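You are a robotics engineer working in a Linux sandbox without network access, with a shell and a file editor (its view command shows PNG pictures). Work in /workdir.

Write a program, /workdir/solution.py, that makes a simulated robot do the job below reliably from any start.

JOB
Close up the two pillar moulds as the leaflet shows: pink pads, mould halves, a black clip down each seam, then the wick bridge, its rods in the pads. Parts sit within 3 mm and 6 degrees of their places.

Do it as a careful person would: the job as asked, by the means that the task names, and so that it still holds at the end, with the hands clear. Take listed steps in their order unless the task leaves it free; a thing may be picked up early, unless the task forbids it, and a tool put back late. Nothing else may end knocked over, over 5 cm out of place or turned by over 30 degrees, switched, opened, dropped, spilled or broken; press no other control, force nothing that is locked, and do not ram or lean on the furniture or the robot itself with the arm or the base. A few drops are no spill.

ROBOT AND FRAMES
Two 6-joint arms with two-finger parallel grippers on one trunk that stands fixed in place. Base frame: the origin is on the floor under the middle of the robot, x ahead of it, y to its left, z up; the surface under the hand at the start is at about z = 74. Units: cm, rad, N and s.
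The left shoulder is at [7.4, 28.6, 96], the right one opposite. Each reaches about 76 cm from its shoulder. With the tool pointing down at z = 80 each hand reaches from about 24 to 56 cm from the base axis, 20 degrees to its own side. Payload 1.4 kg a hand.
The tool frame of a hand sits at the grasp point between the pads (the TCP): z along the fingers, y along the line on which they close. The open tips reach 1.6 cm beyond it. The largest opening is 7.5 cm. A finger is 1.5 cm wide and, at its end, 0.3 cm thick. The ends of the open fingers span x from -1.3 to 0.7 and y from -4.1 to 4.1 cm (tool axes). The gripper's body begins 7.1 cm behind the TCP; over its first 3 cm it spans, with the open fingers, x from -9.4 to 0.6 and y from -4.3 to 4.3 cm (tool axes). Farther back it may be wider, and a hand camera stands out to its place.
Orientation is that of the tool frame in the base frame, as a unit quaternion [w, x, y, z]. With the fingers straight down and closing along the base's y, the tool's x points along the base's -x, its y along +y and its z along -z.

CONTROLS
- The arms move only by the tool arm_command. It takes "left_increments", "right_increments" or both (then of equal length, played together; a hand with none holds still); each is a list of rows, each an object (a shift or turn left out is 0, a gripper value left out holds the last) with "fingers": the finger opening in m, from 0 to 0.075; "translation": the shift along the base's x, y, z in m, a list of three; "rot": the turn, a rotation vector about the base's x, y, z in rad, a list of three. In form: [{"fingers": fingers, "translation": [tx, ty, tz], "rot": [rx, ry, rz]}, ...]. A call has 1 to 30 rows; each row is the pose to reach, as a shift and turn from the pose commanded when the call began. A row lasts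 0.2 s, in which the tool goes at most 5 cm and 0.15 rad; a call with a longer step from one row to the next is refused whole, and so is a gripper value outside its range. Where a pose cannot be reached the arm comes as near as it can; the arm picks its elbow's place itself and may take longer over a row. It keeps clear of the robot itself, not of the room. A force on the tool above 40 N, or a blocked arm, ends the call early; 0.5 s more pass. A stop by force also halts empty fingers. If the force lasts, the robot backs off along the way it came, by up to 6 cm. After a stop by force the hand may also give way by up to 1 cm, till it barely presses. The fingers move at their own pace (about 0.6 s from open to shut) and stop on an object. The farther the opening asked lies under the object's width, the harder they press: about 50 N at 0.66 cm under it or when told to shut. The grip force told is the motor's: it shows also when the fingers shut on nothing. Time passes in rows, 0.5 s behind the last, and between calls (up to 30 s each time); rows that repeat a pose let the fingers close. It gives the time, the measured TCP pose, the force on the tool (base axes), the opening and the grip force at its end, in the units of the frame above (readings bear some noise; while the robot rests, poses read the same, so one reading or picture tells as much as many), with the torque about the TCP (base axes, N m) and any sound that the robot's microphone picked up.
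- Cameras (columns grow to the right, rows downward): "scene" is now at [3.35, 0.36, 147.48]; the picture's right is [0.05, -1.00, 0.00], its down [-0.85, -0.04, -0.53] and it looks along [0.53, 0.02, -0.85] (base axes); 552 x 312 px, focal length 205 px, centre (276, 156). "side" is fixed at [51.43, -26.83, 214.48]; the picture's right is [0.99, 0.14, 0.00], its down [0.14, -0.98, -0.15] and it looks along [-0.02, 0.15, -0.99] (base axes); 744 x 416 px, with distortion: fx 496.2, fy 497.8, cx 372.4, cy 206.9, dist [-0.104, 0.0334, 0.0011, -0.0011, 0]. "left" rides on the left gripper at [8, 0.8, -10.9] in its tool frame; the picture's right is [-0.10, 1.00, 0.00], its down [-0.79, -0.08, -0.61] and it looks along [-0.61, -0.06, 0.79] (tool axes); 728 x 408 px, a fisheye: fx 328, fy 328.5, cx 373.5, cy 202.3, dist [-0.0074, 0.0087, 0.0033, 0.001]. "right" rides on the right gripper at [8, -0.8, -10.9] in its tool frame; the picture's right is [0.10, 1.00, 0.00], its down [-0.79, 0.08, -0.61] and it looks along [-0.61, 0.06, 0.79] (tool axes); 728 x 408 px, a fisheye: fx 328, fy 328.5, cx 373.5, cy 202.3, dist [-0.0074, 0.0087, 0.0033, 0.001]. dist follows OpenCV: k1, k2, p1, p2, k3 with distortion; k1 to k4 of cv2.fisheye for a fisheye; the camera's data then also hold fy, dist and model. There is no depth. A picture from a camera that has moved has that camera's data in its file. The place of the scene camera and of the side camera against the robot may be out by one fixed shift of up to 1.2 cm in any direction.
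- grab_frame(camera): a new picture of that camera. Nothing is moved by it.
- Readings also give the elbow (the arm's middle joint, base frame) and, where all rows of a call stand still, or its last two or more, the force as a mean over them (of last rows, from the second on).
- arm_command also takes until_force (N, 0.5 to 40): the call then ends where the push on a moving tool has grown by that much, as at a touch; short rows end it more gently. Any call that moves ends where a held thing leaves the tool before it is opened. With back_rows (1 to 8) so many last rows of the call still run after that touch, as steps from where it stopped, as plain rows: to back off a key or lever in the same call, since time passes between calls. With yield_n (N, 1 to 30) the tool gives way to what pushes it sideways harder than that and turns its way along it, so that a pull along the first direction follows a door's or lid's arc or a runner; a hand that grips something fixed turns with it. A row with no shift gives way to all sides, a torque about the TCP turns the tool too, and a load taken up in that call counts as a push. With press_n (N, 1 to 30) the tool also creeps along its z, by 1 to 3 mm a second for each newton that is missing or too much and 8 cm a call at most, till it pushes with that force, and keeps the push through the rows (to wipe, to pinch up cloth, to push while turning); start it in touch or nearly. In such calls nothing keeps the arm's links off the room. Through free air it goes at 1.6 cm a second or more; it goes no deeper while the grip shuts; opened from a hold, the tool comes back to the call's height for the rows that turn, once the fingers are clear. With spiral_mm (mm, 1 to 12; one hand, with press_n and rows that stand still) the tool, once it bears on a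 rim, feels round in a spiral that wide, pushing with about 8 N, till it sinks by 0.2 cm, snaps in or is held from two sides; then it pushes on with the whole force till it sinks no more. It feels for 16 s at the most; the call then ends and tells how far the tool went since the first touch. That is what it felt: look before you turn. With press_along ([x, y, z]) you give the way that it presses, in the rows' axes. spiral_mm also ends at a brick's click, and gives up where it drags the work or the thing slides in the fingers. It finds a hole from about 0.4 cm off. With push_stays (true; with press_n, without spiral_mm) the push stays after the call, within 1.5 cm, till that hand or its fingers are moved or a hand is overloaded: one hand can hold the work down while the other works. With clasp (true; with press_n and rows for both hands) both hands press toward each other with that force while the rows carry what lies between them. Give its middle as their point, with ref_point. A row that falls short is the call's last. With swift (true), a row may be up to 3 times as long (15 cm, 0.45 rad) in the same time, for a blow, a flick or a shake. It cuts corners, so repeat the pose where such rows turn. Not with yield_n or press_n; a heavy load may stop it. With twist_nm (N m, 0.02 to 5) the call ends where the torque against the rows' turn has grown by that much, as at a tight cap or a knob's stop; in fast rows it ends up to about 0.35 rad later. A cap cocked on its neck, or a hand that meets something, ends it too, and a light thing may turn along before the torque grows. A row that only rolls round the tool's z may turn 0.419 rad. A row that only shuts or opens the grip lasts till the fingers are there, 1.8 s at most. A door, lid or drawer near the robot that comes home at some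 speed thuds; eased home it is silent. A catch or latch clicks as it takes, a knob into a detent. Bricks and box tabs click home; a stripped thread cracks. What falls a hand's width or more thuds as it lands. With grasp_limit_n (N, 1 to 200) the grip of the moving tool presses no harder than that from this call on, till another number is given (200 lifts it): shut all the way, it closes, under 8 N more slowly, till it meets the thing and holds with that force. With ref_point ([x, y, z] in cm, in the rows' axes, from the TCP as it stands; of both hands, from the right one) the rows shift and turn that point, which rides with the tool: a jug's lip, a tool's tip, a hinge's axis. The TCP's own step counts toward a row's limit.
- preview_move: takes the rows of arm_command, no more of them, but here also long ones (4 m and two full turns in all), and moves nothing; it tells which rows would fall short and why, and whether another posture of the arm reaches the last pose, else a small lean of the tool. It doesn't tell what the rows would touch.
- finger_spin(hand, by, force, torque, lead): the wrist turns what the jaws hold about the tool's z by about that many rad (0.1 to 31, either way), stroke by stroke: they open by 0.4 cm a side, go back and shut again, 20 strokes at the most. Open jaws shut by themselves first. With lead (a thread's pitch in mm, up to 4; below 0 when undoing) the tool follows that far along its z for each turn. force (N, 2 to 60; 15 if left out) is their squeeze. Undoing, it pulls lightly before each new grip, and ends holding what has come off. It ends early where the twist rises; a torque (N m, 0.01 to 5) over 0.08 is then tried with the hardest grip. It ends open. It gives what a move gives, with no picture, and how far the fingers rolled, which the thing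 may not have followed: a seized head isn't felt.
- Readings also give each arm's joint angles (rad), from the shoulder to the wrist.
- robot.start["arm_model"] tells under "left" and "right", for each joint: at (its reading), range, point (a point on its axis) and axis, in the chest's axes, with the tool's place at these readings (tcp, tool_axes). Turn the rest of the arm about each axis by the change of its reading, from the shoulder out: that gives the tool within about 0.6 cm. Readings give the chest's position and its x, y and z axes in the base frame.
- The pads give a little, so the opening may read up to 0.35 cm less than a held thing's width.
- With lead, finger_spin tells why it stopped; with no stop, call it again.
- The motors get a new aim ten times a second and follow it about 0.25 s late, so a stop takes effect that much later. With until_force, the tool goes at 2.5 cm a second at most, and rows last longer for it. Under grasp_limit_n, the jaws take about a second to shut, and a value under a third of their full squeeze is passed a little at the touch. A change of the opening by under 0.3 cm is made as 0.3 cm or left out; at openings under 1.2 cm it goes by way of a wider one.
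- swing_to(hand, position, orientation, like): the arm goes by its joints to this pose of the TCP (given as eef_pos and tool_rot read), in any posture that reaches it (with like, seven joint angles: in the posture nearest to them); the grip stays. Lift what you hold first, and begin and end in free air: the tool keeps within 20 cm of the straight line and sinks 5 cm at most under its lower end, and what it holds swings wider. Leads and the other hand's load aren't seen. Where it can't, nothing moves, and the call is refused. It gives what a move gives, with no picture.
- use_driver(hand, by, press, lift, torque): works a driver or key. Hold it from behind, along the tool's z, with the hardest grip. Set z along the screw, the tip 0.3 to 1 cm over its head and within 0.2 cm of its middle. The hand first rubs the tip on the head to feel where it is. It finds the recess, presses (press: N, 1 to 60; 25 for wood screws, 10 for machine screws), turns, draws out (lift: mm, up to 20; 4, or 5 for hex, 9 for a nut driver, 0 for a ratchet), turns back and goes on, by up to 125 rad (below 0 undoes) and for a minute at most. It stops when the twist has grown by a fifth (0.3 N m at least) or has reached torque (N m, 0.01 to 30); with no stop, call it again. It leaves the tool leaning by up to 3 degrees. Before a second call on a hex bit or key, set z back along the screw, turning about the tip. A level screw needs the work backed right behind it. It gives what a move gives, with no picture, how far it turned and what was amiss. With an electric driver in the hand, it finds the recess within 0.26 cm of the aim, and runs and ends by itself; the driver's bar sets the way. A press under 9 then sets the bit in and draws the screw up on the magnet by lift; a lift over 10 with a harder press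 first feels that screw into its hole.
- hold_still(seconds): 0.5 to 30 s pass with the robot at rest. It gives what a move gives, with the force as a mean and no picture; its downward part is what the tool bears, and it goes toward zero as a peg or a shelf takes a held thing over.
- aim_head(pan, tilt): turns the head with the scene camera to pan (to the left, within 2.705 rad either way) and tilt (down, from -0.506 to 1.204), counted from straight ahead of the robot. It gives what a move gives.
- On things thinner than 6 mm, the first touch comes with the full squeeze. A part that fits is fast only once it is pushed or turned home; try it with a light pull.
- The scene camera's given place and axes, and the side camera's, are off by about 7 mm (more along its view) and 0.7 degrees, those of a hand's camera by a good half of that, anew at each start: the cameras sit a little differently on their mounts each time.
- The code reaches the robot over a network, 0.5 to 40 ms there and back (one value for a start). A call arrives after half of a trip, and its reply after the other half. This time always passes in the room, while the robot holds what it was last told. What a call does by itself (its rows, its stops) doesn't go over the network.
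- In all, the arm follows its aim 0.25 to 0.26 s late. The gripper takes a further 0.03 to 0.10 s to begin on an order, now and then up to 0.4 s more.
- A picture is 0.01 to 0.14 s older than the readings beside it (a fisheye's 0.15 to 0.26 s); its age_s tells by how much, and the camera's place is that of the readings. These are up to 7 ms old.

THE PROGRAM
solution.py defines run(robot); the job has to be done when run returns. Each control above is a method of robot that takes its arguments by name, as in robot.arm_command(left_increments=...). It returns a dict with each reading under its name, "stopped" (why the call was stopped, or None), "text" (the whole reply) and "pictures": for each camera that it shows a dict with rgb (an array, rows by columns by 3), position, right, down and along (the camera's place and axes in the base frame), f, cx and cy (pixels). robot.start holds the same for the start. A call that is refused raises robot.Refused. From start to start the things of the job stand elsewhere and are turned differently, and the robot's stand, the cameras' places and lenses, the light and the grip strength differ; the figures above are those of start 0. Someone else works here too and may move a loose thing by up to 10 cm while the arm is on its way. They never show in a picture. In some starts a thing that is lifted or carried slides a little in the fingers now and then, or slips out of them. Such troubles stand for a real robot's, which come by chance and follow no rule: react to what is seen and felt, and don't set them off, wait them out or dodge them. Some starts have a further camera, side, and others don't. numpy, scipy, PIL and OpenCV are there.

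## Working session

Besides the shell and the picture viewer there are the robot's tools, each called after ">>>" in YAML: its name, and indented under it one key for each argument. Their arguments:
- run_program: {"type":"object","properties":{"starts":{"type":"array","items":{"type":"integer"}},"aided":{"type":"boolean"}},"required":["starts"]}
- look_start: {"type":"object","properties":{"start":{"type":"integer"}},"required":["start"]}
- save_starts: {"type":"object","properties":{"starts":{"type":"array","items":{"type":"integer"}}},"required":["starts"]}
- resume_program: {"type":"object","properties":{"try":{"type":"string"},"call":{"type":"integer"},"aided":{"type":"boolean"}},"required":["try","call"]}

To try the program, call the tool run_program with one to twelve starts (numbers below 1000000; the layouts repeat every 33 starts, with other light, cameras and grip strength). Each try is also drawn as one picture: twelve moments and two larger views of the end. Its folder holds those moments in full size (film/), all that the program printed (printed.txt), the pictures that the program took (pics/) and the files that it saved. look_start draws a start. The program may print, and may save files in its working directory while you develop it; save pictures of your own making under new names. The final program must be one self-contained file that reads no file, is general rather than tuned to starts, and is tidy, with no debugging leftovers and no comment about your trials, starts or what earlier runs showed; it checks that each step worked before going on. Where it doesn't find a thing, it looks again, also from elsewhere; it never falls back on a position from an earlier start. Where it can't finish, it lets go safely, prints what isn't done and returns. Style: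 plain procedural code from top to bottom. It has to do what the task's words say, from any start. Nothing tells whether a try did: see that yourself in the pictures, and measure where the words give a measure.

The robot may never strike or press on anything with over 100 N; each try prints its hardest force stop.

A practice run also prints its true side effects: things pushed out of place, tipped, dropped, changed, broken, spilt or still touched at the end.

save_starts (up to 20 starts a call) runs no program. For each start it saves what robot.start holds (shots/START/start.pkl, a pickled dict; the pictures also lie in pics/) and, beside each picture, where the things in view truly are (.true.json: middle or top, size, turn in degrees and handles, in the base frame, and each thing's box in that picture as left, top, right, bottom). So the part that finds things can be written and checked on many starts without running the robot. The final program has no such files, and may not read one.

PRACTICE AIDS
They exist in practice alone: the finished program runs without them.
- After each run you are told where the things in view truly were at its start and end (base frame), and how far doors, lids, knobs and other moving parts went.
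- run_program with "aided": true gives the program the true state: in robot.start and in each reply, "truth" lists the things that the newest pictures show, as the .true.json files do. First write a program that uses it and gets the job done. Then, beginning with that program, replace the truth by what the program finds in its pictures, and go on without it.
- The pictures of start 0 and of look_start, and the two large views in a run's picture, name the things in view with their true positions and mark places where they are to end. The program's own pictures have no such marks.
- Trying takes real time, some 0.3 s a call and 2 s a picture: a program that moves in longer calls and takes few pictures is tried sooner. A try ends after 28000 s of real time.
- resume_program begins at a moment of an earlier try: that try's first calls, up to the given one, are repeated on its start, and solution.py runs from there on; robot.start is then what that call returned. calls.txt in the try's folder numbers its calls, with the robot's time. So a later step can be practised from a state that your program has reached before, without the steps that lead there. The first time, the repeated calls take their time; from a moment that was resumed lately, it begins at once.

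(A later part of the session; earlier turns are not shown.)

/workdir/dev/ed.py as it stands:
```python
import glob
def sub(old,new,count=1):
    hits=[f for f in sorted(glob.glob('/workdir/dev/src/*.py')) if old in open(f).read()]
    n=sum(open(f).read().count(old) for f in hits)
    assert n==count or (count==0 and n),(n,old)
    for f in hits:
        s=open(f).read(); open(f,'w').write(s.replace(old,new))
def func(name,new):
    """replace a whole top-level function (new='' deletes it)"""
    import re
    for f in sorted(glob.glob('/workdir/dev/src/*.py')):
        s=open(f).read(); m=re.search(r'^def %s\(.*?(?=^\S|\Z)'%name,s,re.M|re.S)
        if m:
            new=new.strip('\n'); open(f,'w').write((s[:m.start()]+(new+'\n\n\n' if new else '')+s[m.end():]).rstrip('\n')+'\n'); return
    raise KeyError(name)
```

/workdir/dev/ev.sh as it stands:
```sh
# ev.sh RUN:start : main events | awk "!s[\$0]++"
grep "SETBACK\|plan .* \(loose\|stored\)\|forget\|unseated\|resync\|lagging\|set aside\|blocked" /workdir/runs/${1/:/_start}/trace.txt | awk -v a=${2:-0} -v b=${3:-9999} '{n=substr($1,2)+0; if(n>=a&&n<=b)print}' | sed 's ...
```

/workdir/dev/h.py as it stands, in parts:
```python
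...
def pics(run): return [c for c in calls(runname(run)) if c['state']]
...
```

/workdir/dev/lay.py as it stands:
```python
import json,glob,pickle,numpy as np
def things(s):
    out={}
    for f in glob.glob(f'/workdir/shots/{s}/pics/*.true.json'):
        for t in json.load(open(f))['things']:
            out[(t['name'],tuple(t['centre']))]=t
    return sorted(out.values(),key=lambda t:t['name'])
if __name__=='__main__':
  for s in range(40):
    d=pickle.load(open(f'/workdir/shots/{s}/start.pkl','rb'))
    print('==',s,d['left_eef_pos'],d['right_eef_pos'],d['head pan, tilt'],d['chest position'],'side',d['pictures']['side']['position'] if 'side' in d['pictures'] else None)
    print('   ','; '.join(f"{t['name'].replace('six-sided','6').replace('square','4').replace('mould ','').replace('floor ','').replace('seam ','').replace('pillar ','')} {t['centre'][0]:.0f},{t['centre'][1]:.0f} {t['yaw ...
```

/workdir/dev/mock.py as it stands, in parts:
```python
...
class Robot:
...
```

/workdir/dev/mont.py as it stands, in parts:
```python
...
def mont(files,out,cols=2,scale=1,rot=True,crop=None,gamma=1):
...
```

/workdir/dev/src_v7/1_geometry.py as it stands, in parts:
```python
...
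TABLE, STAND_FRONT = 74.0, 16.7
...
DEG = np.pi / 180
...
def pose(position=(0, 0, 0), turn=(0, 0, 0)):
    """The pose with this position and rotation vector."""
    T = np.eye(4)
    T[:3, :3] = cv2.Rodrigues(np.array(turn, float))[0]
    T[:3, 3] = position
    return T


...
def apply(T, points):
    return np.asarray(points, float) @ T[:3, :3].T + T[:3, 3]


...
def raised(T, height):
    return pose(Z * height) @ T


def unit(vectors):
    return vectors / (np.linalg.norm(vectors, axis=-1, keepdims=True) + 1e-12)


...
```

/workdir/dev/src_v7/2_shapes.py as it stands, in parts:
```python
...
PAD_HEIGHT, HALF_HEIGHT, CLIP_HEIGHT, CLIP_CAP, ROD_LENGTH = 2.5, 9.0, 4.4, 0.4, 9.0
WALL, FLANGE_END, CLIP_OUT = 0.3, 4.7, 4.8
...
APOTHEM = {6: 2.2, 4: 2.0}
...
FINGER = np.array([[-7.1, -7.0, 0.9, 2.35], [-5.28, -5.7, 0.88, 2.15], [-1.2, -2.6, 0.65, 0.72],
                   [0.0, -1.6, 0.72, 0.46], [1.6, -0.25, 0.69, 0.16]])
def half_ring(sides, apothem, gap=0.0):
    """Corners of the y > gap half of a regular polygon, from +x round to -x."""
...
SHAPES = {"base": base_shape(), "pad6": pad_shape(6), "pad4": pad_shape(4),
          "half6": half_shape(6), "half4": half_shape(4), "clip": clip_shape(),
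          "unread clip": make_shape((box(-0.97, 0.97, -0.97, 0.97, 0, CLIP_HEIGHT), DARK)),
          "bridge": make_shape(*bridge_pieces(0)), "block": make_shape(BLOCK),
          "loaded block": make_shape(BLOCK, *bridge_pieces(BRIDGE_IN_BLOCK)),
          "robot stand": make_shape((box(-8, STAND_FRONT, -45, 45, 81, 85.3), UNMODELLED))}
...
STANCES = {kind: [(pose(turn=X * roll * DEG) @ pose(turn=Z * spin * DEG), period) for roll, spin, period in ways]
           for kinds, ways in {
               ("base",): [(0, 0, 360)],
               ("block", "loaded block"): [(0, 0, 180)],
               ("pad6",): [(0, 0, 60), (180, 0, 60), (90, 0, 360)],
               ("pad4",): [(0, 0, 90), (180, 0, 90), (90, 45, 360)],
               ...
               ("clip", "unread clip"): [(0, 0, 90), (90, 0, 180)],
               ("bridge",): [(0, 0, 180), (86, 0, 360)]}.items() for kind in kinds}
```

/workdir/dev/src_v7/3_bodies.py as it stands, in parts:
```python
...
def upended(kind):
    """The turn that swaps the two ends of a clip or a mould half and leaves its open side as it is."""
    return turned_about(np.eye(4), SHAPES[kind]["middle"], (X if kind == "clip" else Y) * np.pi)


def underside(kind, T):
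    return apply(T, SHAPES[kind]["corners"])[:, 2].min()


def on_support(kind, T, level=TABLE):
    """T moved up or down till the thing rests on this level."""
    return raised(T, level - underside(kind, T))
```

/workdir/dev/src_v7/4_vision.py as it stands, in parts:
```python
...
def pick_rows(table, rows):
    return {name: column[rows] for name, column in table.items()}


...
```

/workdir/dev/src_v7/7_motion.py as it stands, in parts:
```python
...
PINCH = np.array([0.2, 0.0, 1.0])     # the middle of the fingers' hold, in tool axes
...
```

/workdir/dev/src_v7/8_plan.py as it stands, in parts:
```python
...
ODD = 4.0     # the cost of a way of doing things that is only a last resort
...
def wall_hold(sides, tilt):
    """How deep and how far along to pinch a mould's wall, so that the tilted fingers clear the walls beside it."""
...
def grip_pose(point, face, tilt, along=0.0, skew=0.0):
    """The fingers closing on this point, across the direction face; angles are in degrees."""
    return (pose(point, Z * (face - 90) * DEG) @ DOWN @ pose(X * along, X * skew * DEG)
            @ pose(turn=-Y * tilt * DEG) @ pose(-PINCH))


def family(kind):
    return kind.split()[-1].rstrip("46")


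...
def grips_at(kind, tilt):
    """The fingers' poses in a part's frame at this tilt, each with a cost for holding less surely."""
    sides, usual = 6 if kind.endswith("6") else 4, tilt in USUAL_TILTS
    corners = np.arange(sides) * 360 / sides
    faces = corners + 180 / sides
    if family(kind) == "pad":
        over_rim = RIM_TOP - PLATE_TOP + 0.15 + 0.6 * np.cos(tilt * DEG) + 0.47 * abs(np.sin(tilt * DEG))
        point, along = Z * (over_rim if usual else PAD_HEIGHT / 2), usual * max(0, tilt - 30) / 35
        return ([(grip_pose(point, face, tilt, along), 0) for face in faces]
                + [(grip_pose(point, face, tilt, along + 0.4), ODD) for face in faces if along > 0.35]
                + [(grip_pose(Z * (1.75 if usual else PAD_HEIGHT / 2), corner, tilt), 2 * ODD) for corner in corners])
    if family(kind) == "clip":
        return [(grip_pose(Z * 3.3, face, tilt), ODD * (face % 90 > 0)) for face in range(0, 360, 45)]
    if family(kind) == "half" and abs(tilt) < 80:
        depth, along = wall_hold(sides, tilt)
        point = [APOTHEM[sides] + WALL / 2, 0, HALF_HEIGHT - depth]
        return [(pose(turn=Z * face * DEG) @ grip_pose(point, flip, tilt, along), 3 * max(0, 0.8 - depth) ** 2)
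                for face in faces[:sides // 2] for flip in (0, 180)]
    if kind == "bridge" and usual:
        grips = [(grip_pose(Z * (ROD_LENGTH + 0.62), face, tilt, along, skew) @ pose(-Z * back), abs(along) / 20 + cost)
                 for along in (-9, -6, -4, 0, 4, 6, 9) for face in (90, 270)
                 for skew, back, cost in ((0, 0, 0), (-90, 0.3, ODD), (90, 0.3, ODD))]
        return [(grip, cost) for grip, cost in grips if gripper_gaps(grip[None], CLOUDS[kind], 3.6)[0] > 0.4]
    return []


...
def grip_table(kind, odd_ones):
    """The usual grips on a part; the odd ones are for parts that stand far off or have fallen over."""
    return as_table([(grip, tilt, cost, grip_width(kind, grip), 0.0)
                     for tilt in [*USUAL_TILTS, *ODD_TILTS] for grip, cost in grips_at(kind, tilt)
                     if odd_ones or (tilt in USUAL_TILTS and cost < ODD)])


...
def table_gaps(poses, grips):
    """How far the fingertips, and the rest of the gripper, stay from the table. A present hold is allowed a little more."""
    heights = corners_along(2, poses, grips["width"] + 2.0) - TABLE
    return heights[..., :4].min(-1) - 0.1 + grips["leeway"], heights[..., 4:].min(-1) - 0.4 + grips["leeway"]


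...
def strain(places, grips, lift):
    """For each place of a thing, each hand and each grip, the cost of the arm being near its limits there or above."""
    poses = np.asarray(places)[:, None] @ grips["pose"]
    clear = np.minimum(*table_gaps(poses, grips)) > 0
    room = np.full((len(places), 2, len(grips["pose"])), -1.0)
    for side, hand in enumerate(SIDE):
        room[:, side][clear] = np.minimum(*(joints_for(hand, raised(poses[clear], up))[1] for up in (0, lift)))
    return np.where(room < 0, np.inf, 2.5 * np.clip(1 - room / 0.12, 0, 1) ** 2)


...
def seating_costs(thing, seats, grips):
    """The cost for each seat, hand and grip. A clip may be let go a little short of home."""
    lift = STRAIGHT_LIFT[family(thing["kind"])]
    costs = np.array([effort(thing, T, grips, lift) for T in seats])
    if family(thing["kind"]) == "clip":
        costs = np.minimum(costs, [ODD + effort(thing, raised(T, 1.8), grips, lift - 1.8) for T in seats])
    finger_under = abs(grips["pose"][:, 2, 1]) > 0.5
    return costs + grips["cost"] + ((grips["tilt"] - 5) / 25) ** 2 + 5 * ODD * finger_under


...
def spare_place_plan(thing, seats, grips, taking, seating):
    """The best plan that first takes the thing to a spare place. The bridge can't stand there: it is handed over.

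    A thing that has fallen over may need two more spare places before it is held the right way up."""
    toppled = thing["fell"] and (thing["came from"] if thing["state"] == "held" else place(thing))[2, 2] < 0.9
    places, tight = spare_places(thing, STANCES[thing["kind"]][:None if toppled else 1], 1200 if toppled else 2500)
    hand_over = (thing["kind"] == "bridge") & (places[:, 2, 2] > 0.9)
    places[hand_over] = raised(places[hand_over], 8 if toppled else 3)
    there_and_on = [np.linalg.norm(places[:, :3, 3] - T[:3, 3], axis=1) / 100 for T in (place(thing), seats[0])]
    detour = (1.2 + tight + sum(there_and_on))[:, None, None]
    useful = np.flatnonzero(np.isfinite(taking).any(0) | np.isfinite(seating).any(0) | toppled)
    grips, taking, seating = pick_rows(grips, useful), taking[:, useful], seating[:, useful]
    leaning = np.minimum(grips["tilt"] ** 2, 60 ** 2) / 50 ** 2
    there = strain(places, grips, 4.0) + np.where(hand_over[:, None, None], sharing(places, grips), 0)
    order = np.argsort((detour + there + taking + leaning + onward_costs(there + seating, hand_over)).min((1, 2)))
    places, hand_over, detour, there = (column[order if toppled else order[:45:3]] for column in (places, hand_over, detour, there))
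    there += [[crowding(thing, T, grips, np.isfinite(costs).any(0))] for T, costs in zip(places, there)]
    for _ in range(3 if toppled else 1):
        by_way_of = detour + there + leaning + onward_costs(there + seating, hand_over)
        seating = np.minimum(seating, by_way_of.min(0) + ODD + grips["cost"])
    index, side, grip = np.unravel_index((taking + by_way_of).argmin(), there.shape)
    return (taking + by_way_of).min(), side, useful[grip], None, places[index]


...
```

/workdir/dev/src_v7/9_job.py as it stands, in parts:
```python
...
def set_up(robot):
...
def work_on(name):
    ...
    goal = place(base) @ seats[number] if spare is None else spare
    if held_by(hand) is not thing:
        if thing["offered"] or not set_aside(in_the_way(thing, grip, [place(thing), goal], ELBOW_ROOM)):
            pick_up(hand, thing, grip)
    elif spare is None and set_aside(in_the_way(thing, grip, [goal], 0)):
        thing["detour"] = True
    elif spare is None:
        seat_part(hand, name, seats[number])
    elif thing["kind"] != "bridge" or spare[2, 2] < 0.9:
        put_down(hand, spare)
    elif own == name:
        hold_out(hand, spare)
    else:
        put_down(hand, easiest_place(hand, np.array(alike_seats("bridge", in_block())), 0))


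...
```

View /workdir/runs/015_start56/film.png

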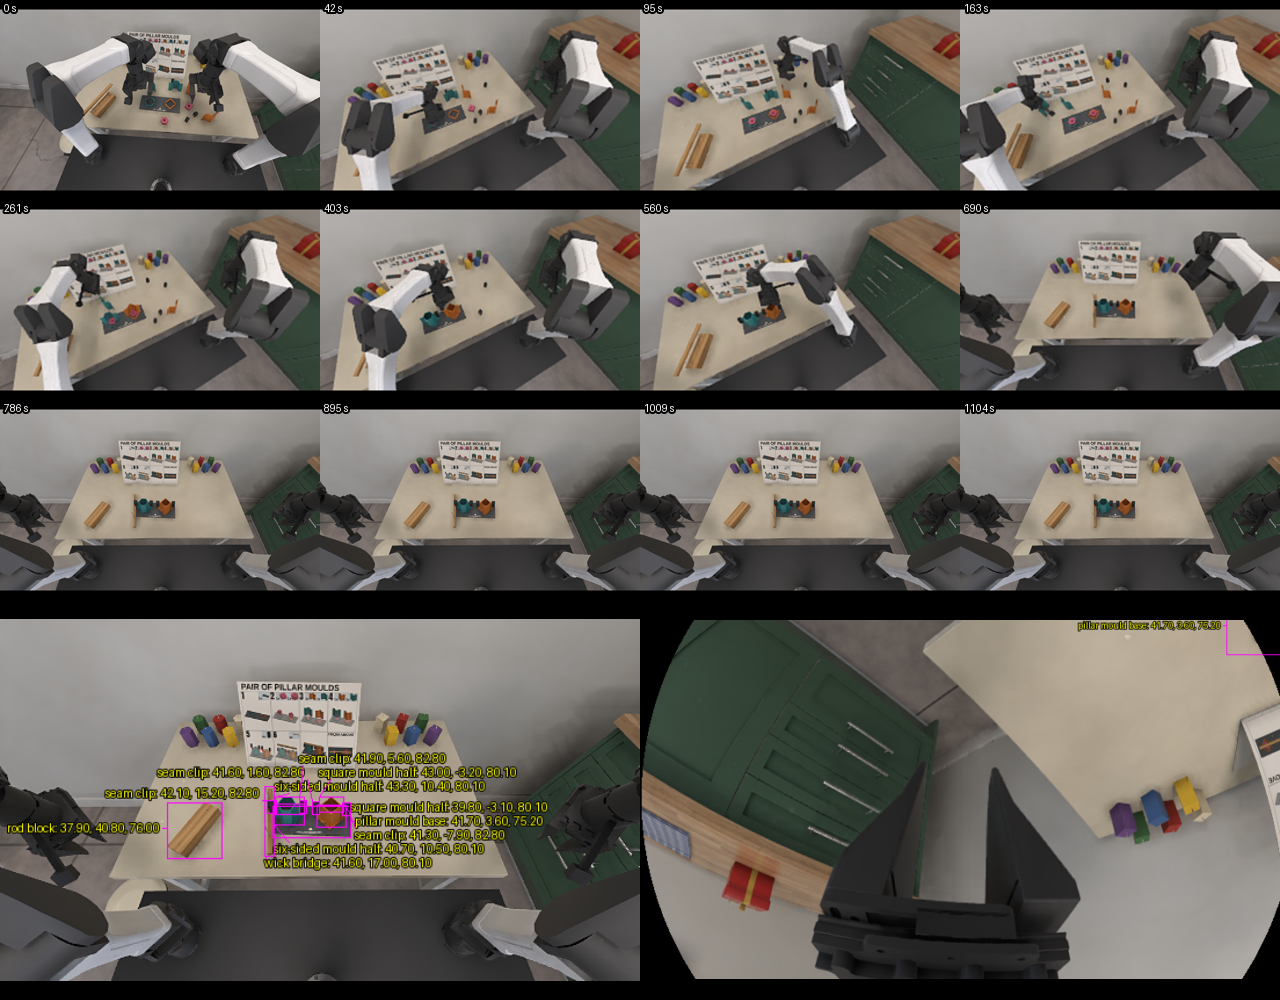

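```bash
cd /workdir/dev; export OMP_NUM_THREADS=1; cat mont.py rp.py; sh ev.sh 015:33 60 130 | cut -c1-140 | head -20; sh ev.sh 013:29 300 400 | cut -c1-140 | head -12; python - <<'EOF'
exec(open('/workdir/dev/h.py').read())
for r,a in (('015:33',29),('015:56',151),('013:29',127),('015:41',54)):
    P=pics(r); print(r,''.join(f"{i}{P[i]['kw']['camera'][0]} " for i in range(a,min(a+30,len(P)))))
print([t for t in P[-1]['reply']['truth'] if 'square mould' in t['name']])
EOF
```

```text
import sys,cv2,numpy as np
def mont(files,out,cols=2,scale=1,rot=True,crop=None,gamma=1):
    ims=[]
    for f in files:
        im=cv2.imread(f) if isinstance(f,str) else f
        if crop: im=im[crop[1]:crop[3],crop[0]:crop[2]]
        if rot: im=im[::-1,::-1]
        if gamma!=1: im=(255*(im/255.)**gamma).astype(np.uint8)
        im=cv2.resize(im,None,fx=scale,fy=scale,interpolation=cv2.INTER_CUBIC if scale>1 else cv2.INTER_AREA)
        if isinstance(f,str): cv2.putText(im,f.split('/')[-1][:-4],(3,14),0,0.45,(0,255,255),1)
        ims.append(im)
    h=max(i.shape[0] for i in ims); w=max(i.shape[1] for i in ims)
    rows=(len(ims)+cols-1)//cols
    M=np.zeros((rows*h,cols*w,3),np.uint8)
    for k,i in enumerate(ims): M[k//cols*h:k//cols*h+i.shape[0],k%cols*w:k%cols*w+i.shape[1]]=i
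    cv2.imwrite(out,M)
if __name__=='__main__':
    import argparse
    a=argparse.ArgumentParser(); a.add_argument('f',nargs='+'); a.add_argument('-o',default='/workdir/v/a.png'); a.add_argument('-c',type=int,default=2); a.add_argument('-s',type=float,default=1); a.add_argument('-n',action='store_true'); a.add_argument('--crop',type=int,nargs=4); a.add_argument('-g',type=float,default=1)
    a=a.parse_args(); mont(a.f,a.o,a.c,a.s,not a.n,a.crop,a.g)
exec(open('/workdir/dev/h.py').read())
import argparse
a=argparse.ArgumentParser(); a.add_argument('run'); a.add_argument('i',type=int,nargs='+'); a.add_argument('-c',type=int,default=2); a.add_argument('-s',type=float,default=1.2); a.add_argument('--crop',type=int,nargs=4); a.add_argument('-r',action='store_true'); a.add_argument('-v',action='store_true'); a.add_argument('-g',type=float,default=0.7); a.add_argument('-z',action='store_true')
a=a.parse_args(); P=pics(a.run); ims=[]; QUIET[0]=not a.v
if a.z: a.crop=[215,130,495,408]
for i in a.i:
    view=replay(P[i]); im=draw(view,a.s,a.g)
    if a.v: print(i,' '.join(f"{b['kind']}{b['number']}:{b['seen']}/{b['agrees']:.2f}/{b['creases']:.2f}" for b in solids() if b['seen']))
    if a.r:
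        im=cv2.resize((255*(view['picture']['rgb'][:,:,::-1]/255.)**a.g).astype(np.uint8),None,fx=a.s,fy=a.s,interpolation=cv2.INTER_CUBIC)
        if P[i]['kw']['camera']!='scene': im=im[::-1,::-1]
    if a.crop: c=[int(v*a.s) for v in a.crop]; im=im[c[1]:c[3],c[0]:c[2]]
    im=im.copy(); cv2.putText(im,str(i),(4,16),0,0.55,(0,255,255),1,cv2.LINE_AA); ims.append(im)
mont(ims,'/workdir/v/a.png',a.c,1,False)
[71 p28] SETBACK stopped in row 18 (right hand): the held thing left the tool; the commanded pose is now the measured on
[72 p28] SETBACK the part slipped out of the fingers
[75 p29] plan pad4 loose right tilt 8 extra 0 cost 1.94 direct 1.94 pick 0.15 seat 1.62 None
[78 p30] forget pad4 15
[81 p30] SETBACK something has been moved
[102 p38] plan pad4 loose left tilt 0 extra 0 cost 1.74 direct 1.74 pick 0.05 seat 1.62 None
[105 p39] forget pad4 15
[108 p39] SETBACK something has been moved
[306 p126] SETBACK stopped in row 4 (left hand): the held thing left the tool; the commanded pose is now the measured on
[306 p126] SETBACK the part slipped out of the fingers
[309 p127] plan bridge loose left tilt -28 extra 0.4 cost inf direct inf pick 4.0 seat 0.79 None
[309 p127] SETBACK no grip reaches it
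015:33 29s 30r 31s 32s 33s 34r 35r 36r 37r 38r 39l 40l 41l 42r 43r 44r 45r 46l 47l 48l 49s 50s 51s 52r 53l 54r 55r 56r 57l 58l 
015:56 151s 152l 153s 154r 155r 156r 157r 158r 159r 160s 161l 162s 163l 164s 165r 166r 167r 168s 169l 170s 171l 172s 173l 174s 175l 176s 177l 178s 179l 180s 
013:29 127s 128s 
015:41 54s 55s 
[{'name': 'square mould half', 'centre': [56.4, -20.6, 78.5], 'size': [9.4, 3.2, 9.0], 'yaw': 3.0, 'tilt': 0, 'foot_top_z': [74.0, 83.0]}, {'name': 'square mould half', 'centre': [48.1, 18.6, 75.6], 'size': [9.4, 3.2, 9.0], 'yaw': 165.0, 'tilt': 90, 'foot_top_z': [74.0, 77.2]}]
```

```bash
cd /workdir/dev; export OMP_NUM_THREADS=1; python - <<'EOF'
exec(open('/workdir/dev/h.py').read())
ims=[]
for r,I in (('015:56',(152,154,161,165)),('015:33',(30,39))):
    P=pics(r)
    for i in I: c=P[i]; ims.append(c['reply']['pictures'][c['kw']['camera']]['rgb'][:,:,::-1])
mont(ims,'/workdir/v/a.png',2,1,True,gamma=.8)
EOF
```

```text
(no output)
```

View /workdir/v/a.png

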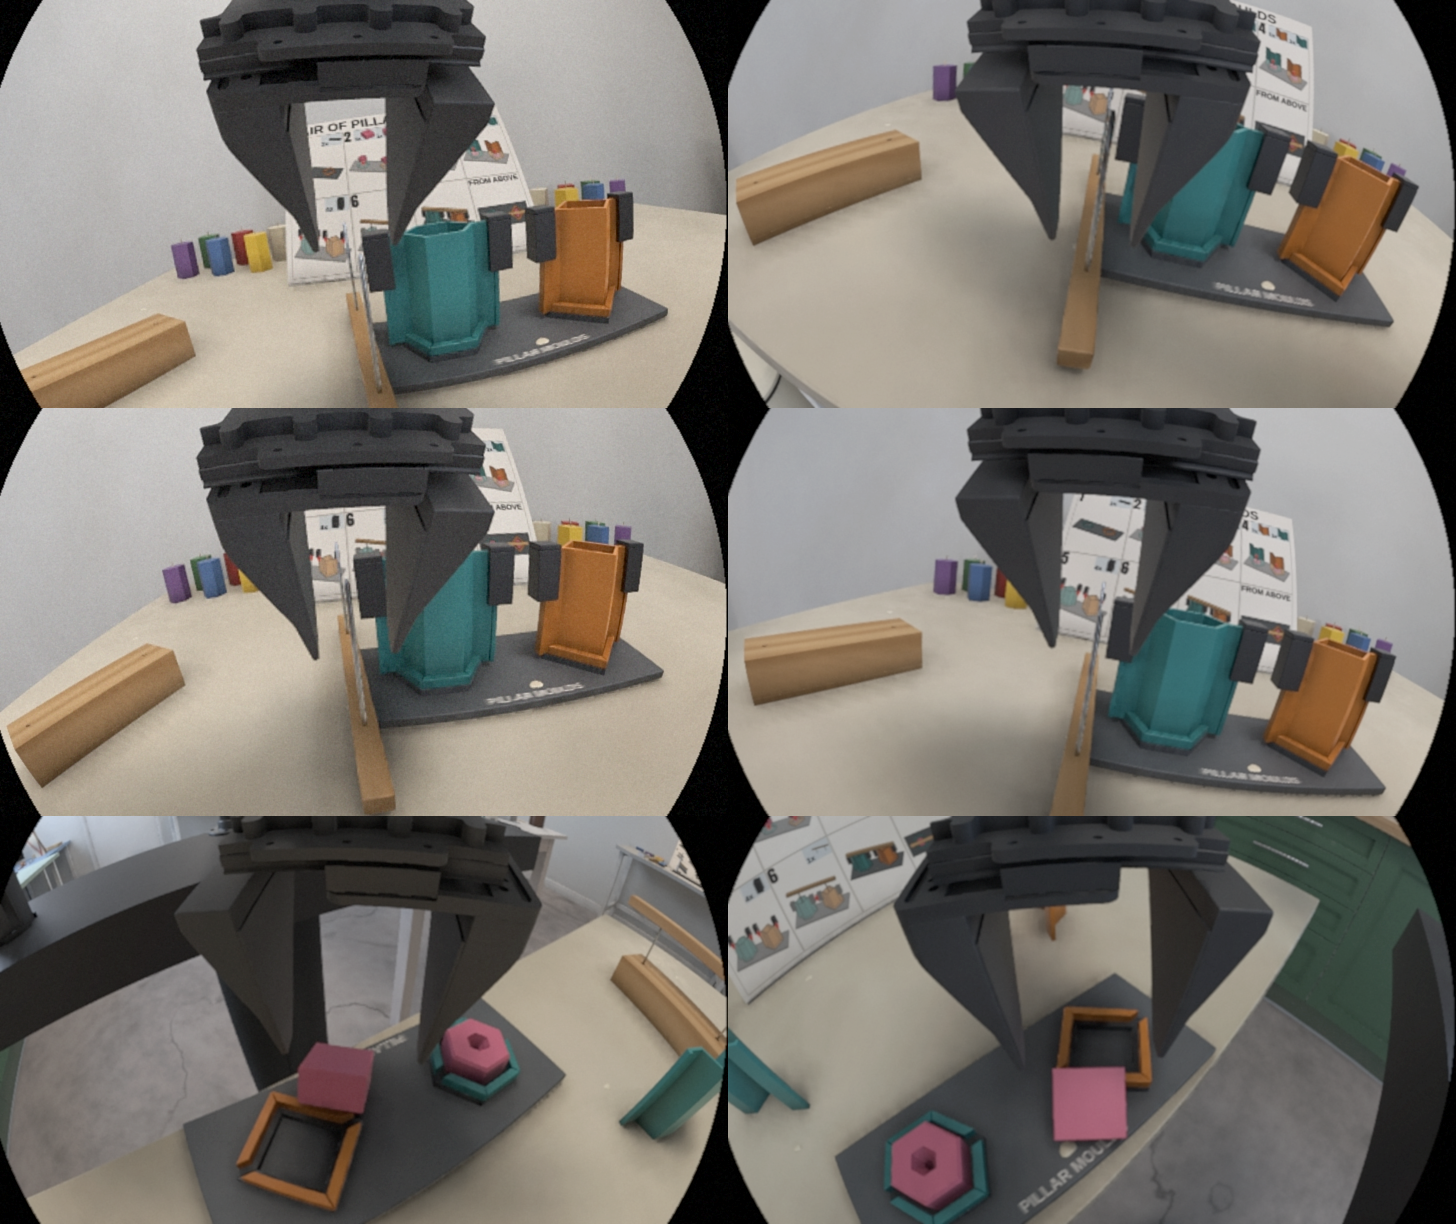

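```bash
cd /workdir/dev; cat mfall.py
```

```text
"""mfall.py kind roll spin layouts...: mock with one fallen part"""
import sys
A=sys.argv[1:]; __name__='x'
exec(open('/workdir/dev/mock.py').read())
A=[a for a in A if a!='-v']; kind,roll,spin=A[0],float(A[1]),float(A[2]); look0=look
def look(c):
    look0(c)
    for b in things('loose'):
        if b['T'][2,2]<.9: b['fell']=True
ALL=dict(SEATS); res=[]
for S in map(int,A[3:]):
    L=list(layout(S)); rng=np.random.default_rng(S); SEATS.update(ALL)
    i=[k for k,_ in L].index(kind); name=next(n for n in SEATS if SEATS[n][0]==kind); B=[T for k,T in L if k=='base'][0]
    pts=np.concatenate([apply(T,CLOUDS[k]) for j,(k,T) in enumerate(L) if j!=i])
    for _ in range(500):
        p=L[i][1][:3,3]+(B[:3,3]-L[i][1][:3,3])*rng.uniform(0,.6)+rng.normal(0,3+_/30,3)
        T=on_support(kind,pose(p,Z*rng.uniform(0,6.3))@pose(turn=X*roll*DEG)@pose(turn=Z*spin*DEG)@pose(-SHAPES[kind]['middle']))
        if np.linalg.norm(apply(T,CLOUDS[kind])[:,None,:2]-pts[::3,:2],axis=2).min()>1.5 and p[0]>25: break
    L[i]=(kind,T); L=[L[i]]+L[:i]+L[i+1:]
    R=Robot(L); LOG.clear(); t=time.time(); set_up(R); survey(); th=next(b for b in things('loose') if b['fell']) if kind!='bridge' else WORLD['bodies'][-1]
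    if kind=='bridge': set_loose(th,T,np.eye(6)); th['fell']=True
    th['begun']=True
    for n in SEATS:
        if n==name: break
        b=next(b for b in things('loose') if b['kind']==SEATS[n][0]); b['T']=B@SEATS[n][1]; settle(b,n)
    for b in WORLD['bodies']: b['set aside']=b is th
    with contextlib.redirect_stdout(sys.stdout if VERB else io.StringIO()):
        for _ in range(16):
            if name in open_seats() and not any('!!' in l for l in LOG): attempt(name,work_on,name)
    print(kind,roll,S,' '.join(LOG[:12]).replace('no grip reaches it','NG'),'ok' if name not in open_seats() else 'FAIL',R.warn or '',f'cpu{time.time()-t:.0f}',flush=True)
```

```bash
cd /workdir/dev; export OMP_NUM_THREADS=1; cat > e4.py <<'EOF'
from ed import *
sub('''        return [(pose(turn=Z * face * DEG) @ grip_pose(point, flip, tilt, along), 3 * max(0, 0.8 - depth) ** 2)
                for face in faces[:sides // 2] for flip in (0, 180)]
''','''        return [(pose(turn=Z * face * DEG) @ grip_pose(point, flip, tilt, along, skew), 3 * max(0, 0.8 - depth) ** 2 + cost)
                for face in faces[:sides // 2] for flip in (0, 180)
                for skew, cost in ((0, 0), (-14, ODD), (14, ODD), (-26, ODD + 2), (26, ODD + 2))]
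''')
sub('''((0, 0, 0), (-90, 0.3, ODD), (90, 0.3, ODD))]''','''((0, 0, 0), (-90, 0.3, ODD), (90, 0.3, ODD), (180, 0.35, ODD))]''')
sub('''("bridge",): [(0, 0, 180), (86, 0, 360)]}''','''("bridge",): [(0, 0, 180), (86, 0, 360), (180, 0, 180)]}''')
sub('''    finger_under = abs(grips["pose"][:, 2, 1]) > 0.5
''','''    finger_under = abs(grips["pose"][:, 2, 1]) > 0.5
''')
sub('''    hand_over = (thing["kind"] == "bridge") & (places[:, 2, 2] > 0.9)
    places[hand_over] = raised(places[hand_over], 8 if toppled else 3)
''','''    hand_over = (thing["kind"] == "bridge") & ((places[:, 2, 2] > 0.9) | (np.arange(len(places)) % 4 > 0))
    places[hand_over, 2, 3] = TABLE + (17 if toppled else 12) - ROD_LENGTH * places[hand_over, 2, 2]
''')
sub('''    elif thing["kind"] != "bridge" or spare[2, 2] < 0.9:''','''    elif underside(thing["kind"], spare) < TABLE + 1:''')
EOF
python e4.py; L="0 2 3 5 6 8 9 10 12 13 16 17"; (python mfall.py half4 90 0 $L; python mfall.py half4 -90 30.3 $L;  python mfall.py bridge 180 0 0 2 3 5 6 8) > /tmp/a.txt 2>&1 & (python mfall.py half6 90 0 $L; python mfall.py half6 -90 0 $L; python mfall.py bridge 86 0 0 2 3 5 6 8) > /tmp/b.txt 2>&1; wait; cat /tmp/a.txt /tmp/b.txt | cut -c1-200
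```

```text
Still running in the background as job /tmp/bash_jobs.1000/50505f301020 (pid 8329).
```

```bash
cat /tmp/a.txt /tmp/b.txt | cut -c1-200; free -m
```

```text
half4 90.0 0 h4L-28(inf) !!NG FAIL  cpu1
half4 90.0 2 h4L-28(inf) !!NG FAIL  cpu1
half4 90.0 3 h4L-28(inf) !!NG FAIL  cpu0
half4 90.0 5 h4L-28(inf) !!NG FAIL  cpu1
half4 90.0 6 h4L-28(inf) !!NG FAIL  cpu0
half4 90.0 8 h4L-28(inf) !!NG FAIL  cpu1
half4 90.0 9 h4L-28(inf) !!NG FAIL  cpu0
half4 90.0 10 h4L-28(inf) !!NG FAIL  cpu0
half4 90.0 12 h4L-28(inf) !!NG FAIL  cpu1
half4 90.0 13 h4L-28(inf) !!NG FAIL  cpu0
half4 90.0 16 h4L-28(inf) !!NG FAIL  cpu0
half4 90.0 17 h4L-28(inf) !!NG FAIL  cpu0
half4 -90.0 0 h4R-36*(16)> ASIDE h4R0> h4R-36*(9)> ok  cpu81
half4 -90.0 2 h4R72(5)> ok {'hit half6@1': -2.34} cpu14
half4 -90.0 3 h4R72*(11)> h4R8 ok {'hit clip@1': -0.48} cpu72
half4 -90.0 5 h4R68> h4R0 ok  cpu15
half4 -90.0 6 h4R72(6)> ok {'hit robot stand@1': -1.1} cpu7
half4 -90.0 8 h4R60*(9)> h4R8 ok {'hit half4@1': -0.5} cpu33
half4 -90.0 9 h4L68> ok  cpu7
half4 -90.0 10 h4L68> ok  cpu9
half4 -90.0 12 h4L72(5)> h4L4 ok {'table@1': -0.46, 'hit half4@1': -0.34} cpu15
half4 -90.0 13 h4R72(6)> ok  cpu52
half4 -90.0 16 h4L68*(8)> ok  cpu61
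half4 -90.0 17 h4R-36*(10)> h4R20 ok {'hit clip@1': -0.4} cpu54
bridge 180.0 0 beR48*(10)> beL20 ok {'reach@2': -0.18} cpu21
bridge 180.0 2 beL-12*(19)> beR76(7)> ok {'reach@2': -0.03, 'hit bridge@2': -0.36} cpu55
bridge 180.0 3 beL44*(11)> beR20 ok {'reach@2': -0.28} cpu22
bridge 180.0 5 beL48*(11)> beR36 !!the arm doesn't get there FAIL {'reach@2': -1.01} cpu19
bridge 180.0 6 beL-12*(19)> beR76(6)> ok {'hit bridge@2': -0.4} cpu34
bridge 180.0 8 beL48*(12)> beR20 ok {'reach@2': -0.08} cpu17
half6 90.0 0 h6L28*(10)> h6L12 ok {'hit block@1': -0.87, 'table@1': -1.54, 'hit half6@1': -0.48} cpu68
half6 90.0 2 h6L-28*(inf) !!NG FAIL  cpu1
half6 90.0 3 h6R4*(8)> ok {'table@1': -1.48, 'hit half6@1': -0.32} cpu84
half6 90.0 5 h6L-28*(inf) !!NG FAIL  cpu1
half6 90.0 6 h6L4*(8)> h6L8 ok {'table@1': -1.48, 'hit half6@1': -0.39} cpu74
half6 90.0 8 h6L-4*(17)> ASIDE h6L8> h6L24 ok  cpu42
half6 90.0 9 h6L0*(9)> h6L8 ok {'table@1': -1.46, 'hit half6@1': -0.35} cpu89
half6 90.0 10 h6R4*(8)> h6L8 ok {'table@1': -1.48, 'hit half6@1': -0.39} cpu125
half6 90.0 12 h6L28*(15)> ASIDE h6L20> h6R8 ok  cpu86
half6 90.0 13 h6L24*(15)> ASIDE h6L8> h6L8 ok  cpu72
half6 90.0 16 h6L12*(10)> ASIDE h6L24> h6L4*(9)> h6L8 ok {'table@4': -1.48, 'hit half6@4': -0.39} cpu149
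half6 90.0 17 h6L28*(13)> ASIDE h6L8> h6L8 ok  cpu66
half6 -90.0 0 h6L-28*(inf) !!NG FAIL  cpu1
half6 -90.0 2 h6L-28*(inf) !!NG FAIL  cpu1
half6 -90.0 3 h6L-28*(inf) !!NG FAIL  cpu0
half6 -90.0 5 h6L-28*(inf) !!NG FAIL  cpu0
half6 -90.0 6 h6L-28*(inf) !!NG FAIL  cpu1
half6 -90.0 8 h6L-28*(inf) !!NG FAIL  cpu0
half6 -90.0 9 h6L-28*(inf) !!NG FAIL  cpu1
half6 -90.0 10 h6L-28*(inf) !!NG FAIL  cpu0
half6 -90.0 12 h6L-28*(inf) !!NG FAIL  cpu1
half6 -90.0 13 h6L-28*(inf) !!NG FAIL  cpu0
half6 -90.0 16 h6L-28*(inf) !!NG FAIL  cpu0
half6 -90.0 17 h6L-28*(inf) !!NG FAIL  cpu0
bridge 86.0 0 beL20*(8)> beR20 ok  cpu20
bridge 86.0 2 beL-12*(9)> beR20 ok  cpu31
bridge 86.0 3 beL-20*(10)> beR20 ok  cpu21
bridge 86.0 5 beL20*(9)> beR20 ok  cpu20
               total        used        free      shared  buff/cache   available
Mem:            3984         961        2865          13         414        3023
Swap:              0           0           0
```

```bash
cd /workdir/dev; pkill -f mfall; export OMP_NUM_THREADS=1; python - <<'EOF'
exec(open('/workdir/dev/h.py').read())
for kind in ('half4','half6'):
    print(kind,[(t,np.round(wall_hold(int(kind[-1]),t),2).tolist()) for t in (-36,-20,0,20,32,44,56,68,76)])
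    G=grip_table(kind,True)
    for st,_ in STANCES[kind][1:]:
        T=on_support(kind,st); P=T@G['pose']; tips,body=table_gaps(P,G); m=np.minimum(tips,body)
        print(' stance',T[2,:3],'max',m.max().round(2))
        for i in np.argsort(-m)[:14:2]: print('   tilt',G['tilt'][i],'skew',round(np.degrees(np.arcsin(G['pose'][i,2,1]))),'tips',tips[i].round(2),'body',body[i].round(2),'from vertical',round(np.degrees(np.arccos(-P[i,2,2]))),'pinch z',(apply(P[i],PINCH)[2]-74).round(1),'x up',P[i,2,0].round(2))
EOF
```

```text
half4 [(-36, [-0.1, 0.94]), (-20, [0.75, 1.05]), (0, [1.3, 0.76]), (20, [1.3, 0.12]), (32, [1.3, -0.22]), (44, [1.3, -0.56]), (56, [1.2, -0.93]), (68, [0.6, -0.99]), (76, [0.25, -1.25])]
 stance [0. 1. 0.] max -0.48
   tilt 48 skew 26 tips -0.48 body -0.13 from vertical 43 pinch z 1.0 x up 0.24
   tilt 52 skew 26 tips -0.58 body 0.38 from vertical 42 pinch z 0.9 x up 0.19
   tilt 64 skew -26 tips -0.6 body 2.08 from vertical 40 pinch z 0.8 x up 0.03
   tilt 68 skew -26 tips -0.61 body 2.61 from vertical 39 pinch z 0.8 x up -0.02
   tilt 56 skew -26 tips -0.62 body 0.93 from vertical 41 pinch z 0.9 x up 0.14
   tilt 60 skew 26 tips -0.63 body 1.5 from vertical 40 pinch z 0.8 x up 0.09
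   tilt 72 skew -26 tips -0.65 body 2.9 from vertical 40 pinch z 0.8 x up -0.08
 stance [-0.5  -0.86  0.  ] max 0.26
   tilt 52 skew 26 tips 0.26 body 0.26 from vertical 34 pinch z 1.4 x up 0.51
   tilt 56 skew 26 tips 0.19 body 1.0 from vertical 30 pinch z 1.3 x up 0.45
   tilt 72 skew 26 tips 0.18 body 4.13 from vertical 17 pinch z 1.3 x up 0.19
   tilt 60 skew 26 tips 0.16 body 1.78 from vertical 27 pinch z 1.3 x up 0.39
   tilt 64 skew 14 tips 0.16 body 1.91 from vertical 26 pinch z 1.3 x up 0.37
   tilt 68 skew 14 tips 0.15 body 2.69 from vertical 23 pinch z 1.3 x up 0.31
   tilt 64 skew 0 tips 0.13 body 1.13 from vertical 30 pinch z 1.3 x up 0.42
half6 [(-36, [-0.25, 1.0]), (-20, [-0.1, 0.31]), (0, [0.6, 0.47]), (20, [0.9, 0.11]), (32, [0.85, -0.13]), (44, [0.55, -0.24]), (56, [0.2, -0.22]), (68, [0.1, -0.58]), (76, [-0.15, -0.49])]
 stance [0. 1. 0.] max 0.61
   tilt 4 skew 26 tips 0.76 body 0.61 from vertical 64 pinch z 2.3 x up -0.03
   tilt 8 skew 26 tips 0.75 body 0.56 from vertical 64 pinch z 2.4 x up -0.06
   tilt 12 skew 26 tips 0.73 body 0.5 from vertical 65 pinch z 2.4 x up -0.09
   tilt 16 skew -26 tips 0.72 body 0.42 from vertical 65 pinch z 2.3 x up -0.12
   tilt 0 skew 26 tips 0.77 body 0.35 from vertical 64 pinch z 2.3 x up -0.0
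   tilt 20 skew 26 tips 0.71 body 0.32 from vertical 66 pinch z 2.4 x up -0.15
   tilt 24 skew -26 tips 0.71 body 0.21 from vertical 66 pinch z 2.3 x up -0.18
 stance [ 0. -1.  0.] max -0.23
   tilt 60 skew -26 tips -0.23 body 1.73 from vertical 31 pinch z 1.1 x up 0.24
   tilt 56 skew 26 tips -0.25 body 0.99 from vertical 33 pinch z 1.1 x up 0.3
   tilt 52 skew 26 tips -0.27 body 0.24 from vertical 35 pinch z 1.1 x up 0.36
   tilt 60 skew 14 tips -0.29 body 0.35 from vertical 36 pinch z 1.1 x up 0.33
   tilt -24 skew -26 tips -0.32 body -0.32 from vertical 56 pinch z 1.1 x up -0.7
   tilt -28 skew -26 tips -0.35 body 0.51 from vertical 53 pinch z 1.0 x up -0.66
   tilt 76 skew -26 tips -0.37 body 4.23 from vertical 27 pinch z 0.9 x up -0.0
```

```bash
cd /workdir/dev; export OMP_NUM_THREADS=1; cat > e5.py <<'EOF'
from ed import *
func('wall_hold','''
def sunk_part(tilt, depth):
    """From where to where along a rim, counted from their hold, the fingers reach below it at this tilt and depth."""
    outline = np.concatenate([np.linspace(FINGER[i, [edge, 0]], FINGER[i + 1, [edge, 0]], 40)
                              for edge in (1, 2) for i in (1, 2, 3)]) - PINCH[::2]
    along, down = (outline @ pose(turn=Y * tilt * DEG)[:3:2, :3:2]).T
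    return np.array([along[down > -depth].min(), along[down > -depth].max()])
''')
sub('''def family(kind):''','''def wall_grips(sides, tilt):
    """Pinches in the middle of each wall of a mould half, as deep as the walls beside it allow."""
    for depth in np.arange(1.3, -0.3, -0.05):
        if np.ptp(sunk_part(tilt, depth)) < 2 * APOTHEM[sides] * np.tan(np.pi / sides) - 0.55:
            break
    point, along = [APOTHEM[sides] + WALL / 2, 0, HALF_HEIGHT - depth], -sunk_part(tilt, depth).mean()
    return [(pose(turn=Z * face) @ grip_pose(point, flip, tilt, along), 3 * max(0, 0.8 - depth) ** 2)
            for face in np.arange(1, sides, 2) * np.pi / sides for flip in (0, 180)]


def rim_grips(sides, tilt):
    """Shallow pinches beside each corner of a half's rim, also askew. They keep the gripper off the table when it lies there."""
    corners = half_ring(sides, APOTHEM[sides] + WALL / 2, 0.2)
    rim = np.c_[np.r_[[[10, 0.2]], corners, [[-10, 0.2]]], np.full(len(corners) + 2, HALF_HEIGHT - 0.6)]
    sunk, grips = sunk_part(tilt, 0.6), []
    for corner, onward in zip(np.r_[rim[1:-1], rim[1:-1]], np.r_[rim[2:] - rim[1:-1], rim[:-2] - rim[1:-1]]):
        if np.ptp(sunk) < np.linalg.norm(onward) - 0.6:
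            point, heading = corner + 0.4 * unit(onward), np.arctan2(onward[1], onward[0]) / DEG
            grips += [(grip_pose(point, heading + face, tilt, -edge, skew), 2 * ODD + abs(skew) / 8)
                      for face, edge in zip((270, 90), sunk) for skew in (-30, -15, 0, 15, 30)]
    return grips


def family(kind):''')
import re
s=open('src/8_plan.py').read()
a=s.index('        depth, along = wall_hold(sides, tilt)'); b=s.index('    if kind == "bridge" and usual:')
s=s[:a]+'        return wall_grips(sides, tilt) + rim_grips(sides, tilt)\n'+s[b:]
open('src/8_plan.py','w').write(s)
sub('''    clear = np.minimum(*table_gaps(poses, grips)) > 0
''','''    clear = (np.minimum(*table_gaps(poses, grips)) > 0) & (poses[..., 2, 2] < 0.2)
''')
EOF
python e5.py; cat > t_lie.py <<'EOF'
__name__='x'
exec(open('/workdir/dev/mock.py').read())
set_up(Robot([]))
for kind in ('half4','half6'):
    G=grip_table(kind,True); print(kind,len(G['cost']))
    for st,_ in STANCES[kind][1:]:
        T=on_support(kind,st); P=T@G['pose']; tips,body=table_gaps(P,G); m=np.minimum(tips,body); g=pick_rows(G,m>0)
        rng=np.random.default_rng(0); best=[]
        for _ in range(200):
            T=on_support(kind,pose([rng.uniform(30,62),rng.uniform(-35,35),0],Z*rng.uniform(0,6.3))@st@pose(-SHAPES[kind]['middle']))
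            c=(strain([T,T@upended(kind)],g,1)+g['cost']).min((0,1)); i=c.argmin(); best.append((c[i],g['tilt'][i],abs(round(np.degrees(np.arcsin(g['pose'][i,2,1])))),tips[m>0][i],body[m>0][i]))
        b=np.array(best); ok=np.isfinite(b[:,0]); print(' stance',T[2,:3],(m>0).sum(),'reachable',ok.mean(),'median',np.median(b[ok],0))
EOF
python t_lie.py
```

```text
half4 1564
 stance [0. 1. 0.] 10 reachable 0.955 median [11.75 40.   30.    0.42  0.11]
 stance [-0.5  -0.86  0.  ] 87 reachable 0.8 median [ 0.12 60.    0.    0.11  0.3 ]
half6 1366
 stance [0. 1. 0.] 48 reachable 1.0 median [11.75 -4.   30.    0.76  0.57]
 stance [ 0. -1.  0.] 52 reachable 1.0 median [11.75 -8.   30.    0.68  0.12]
```

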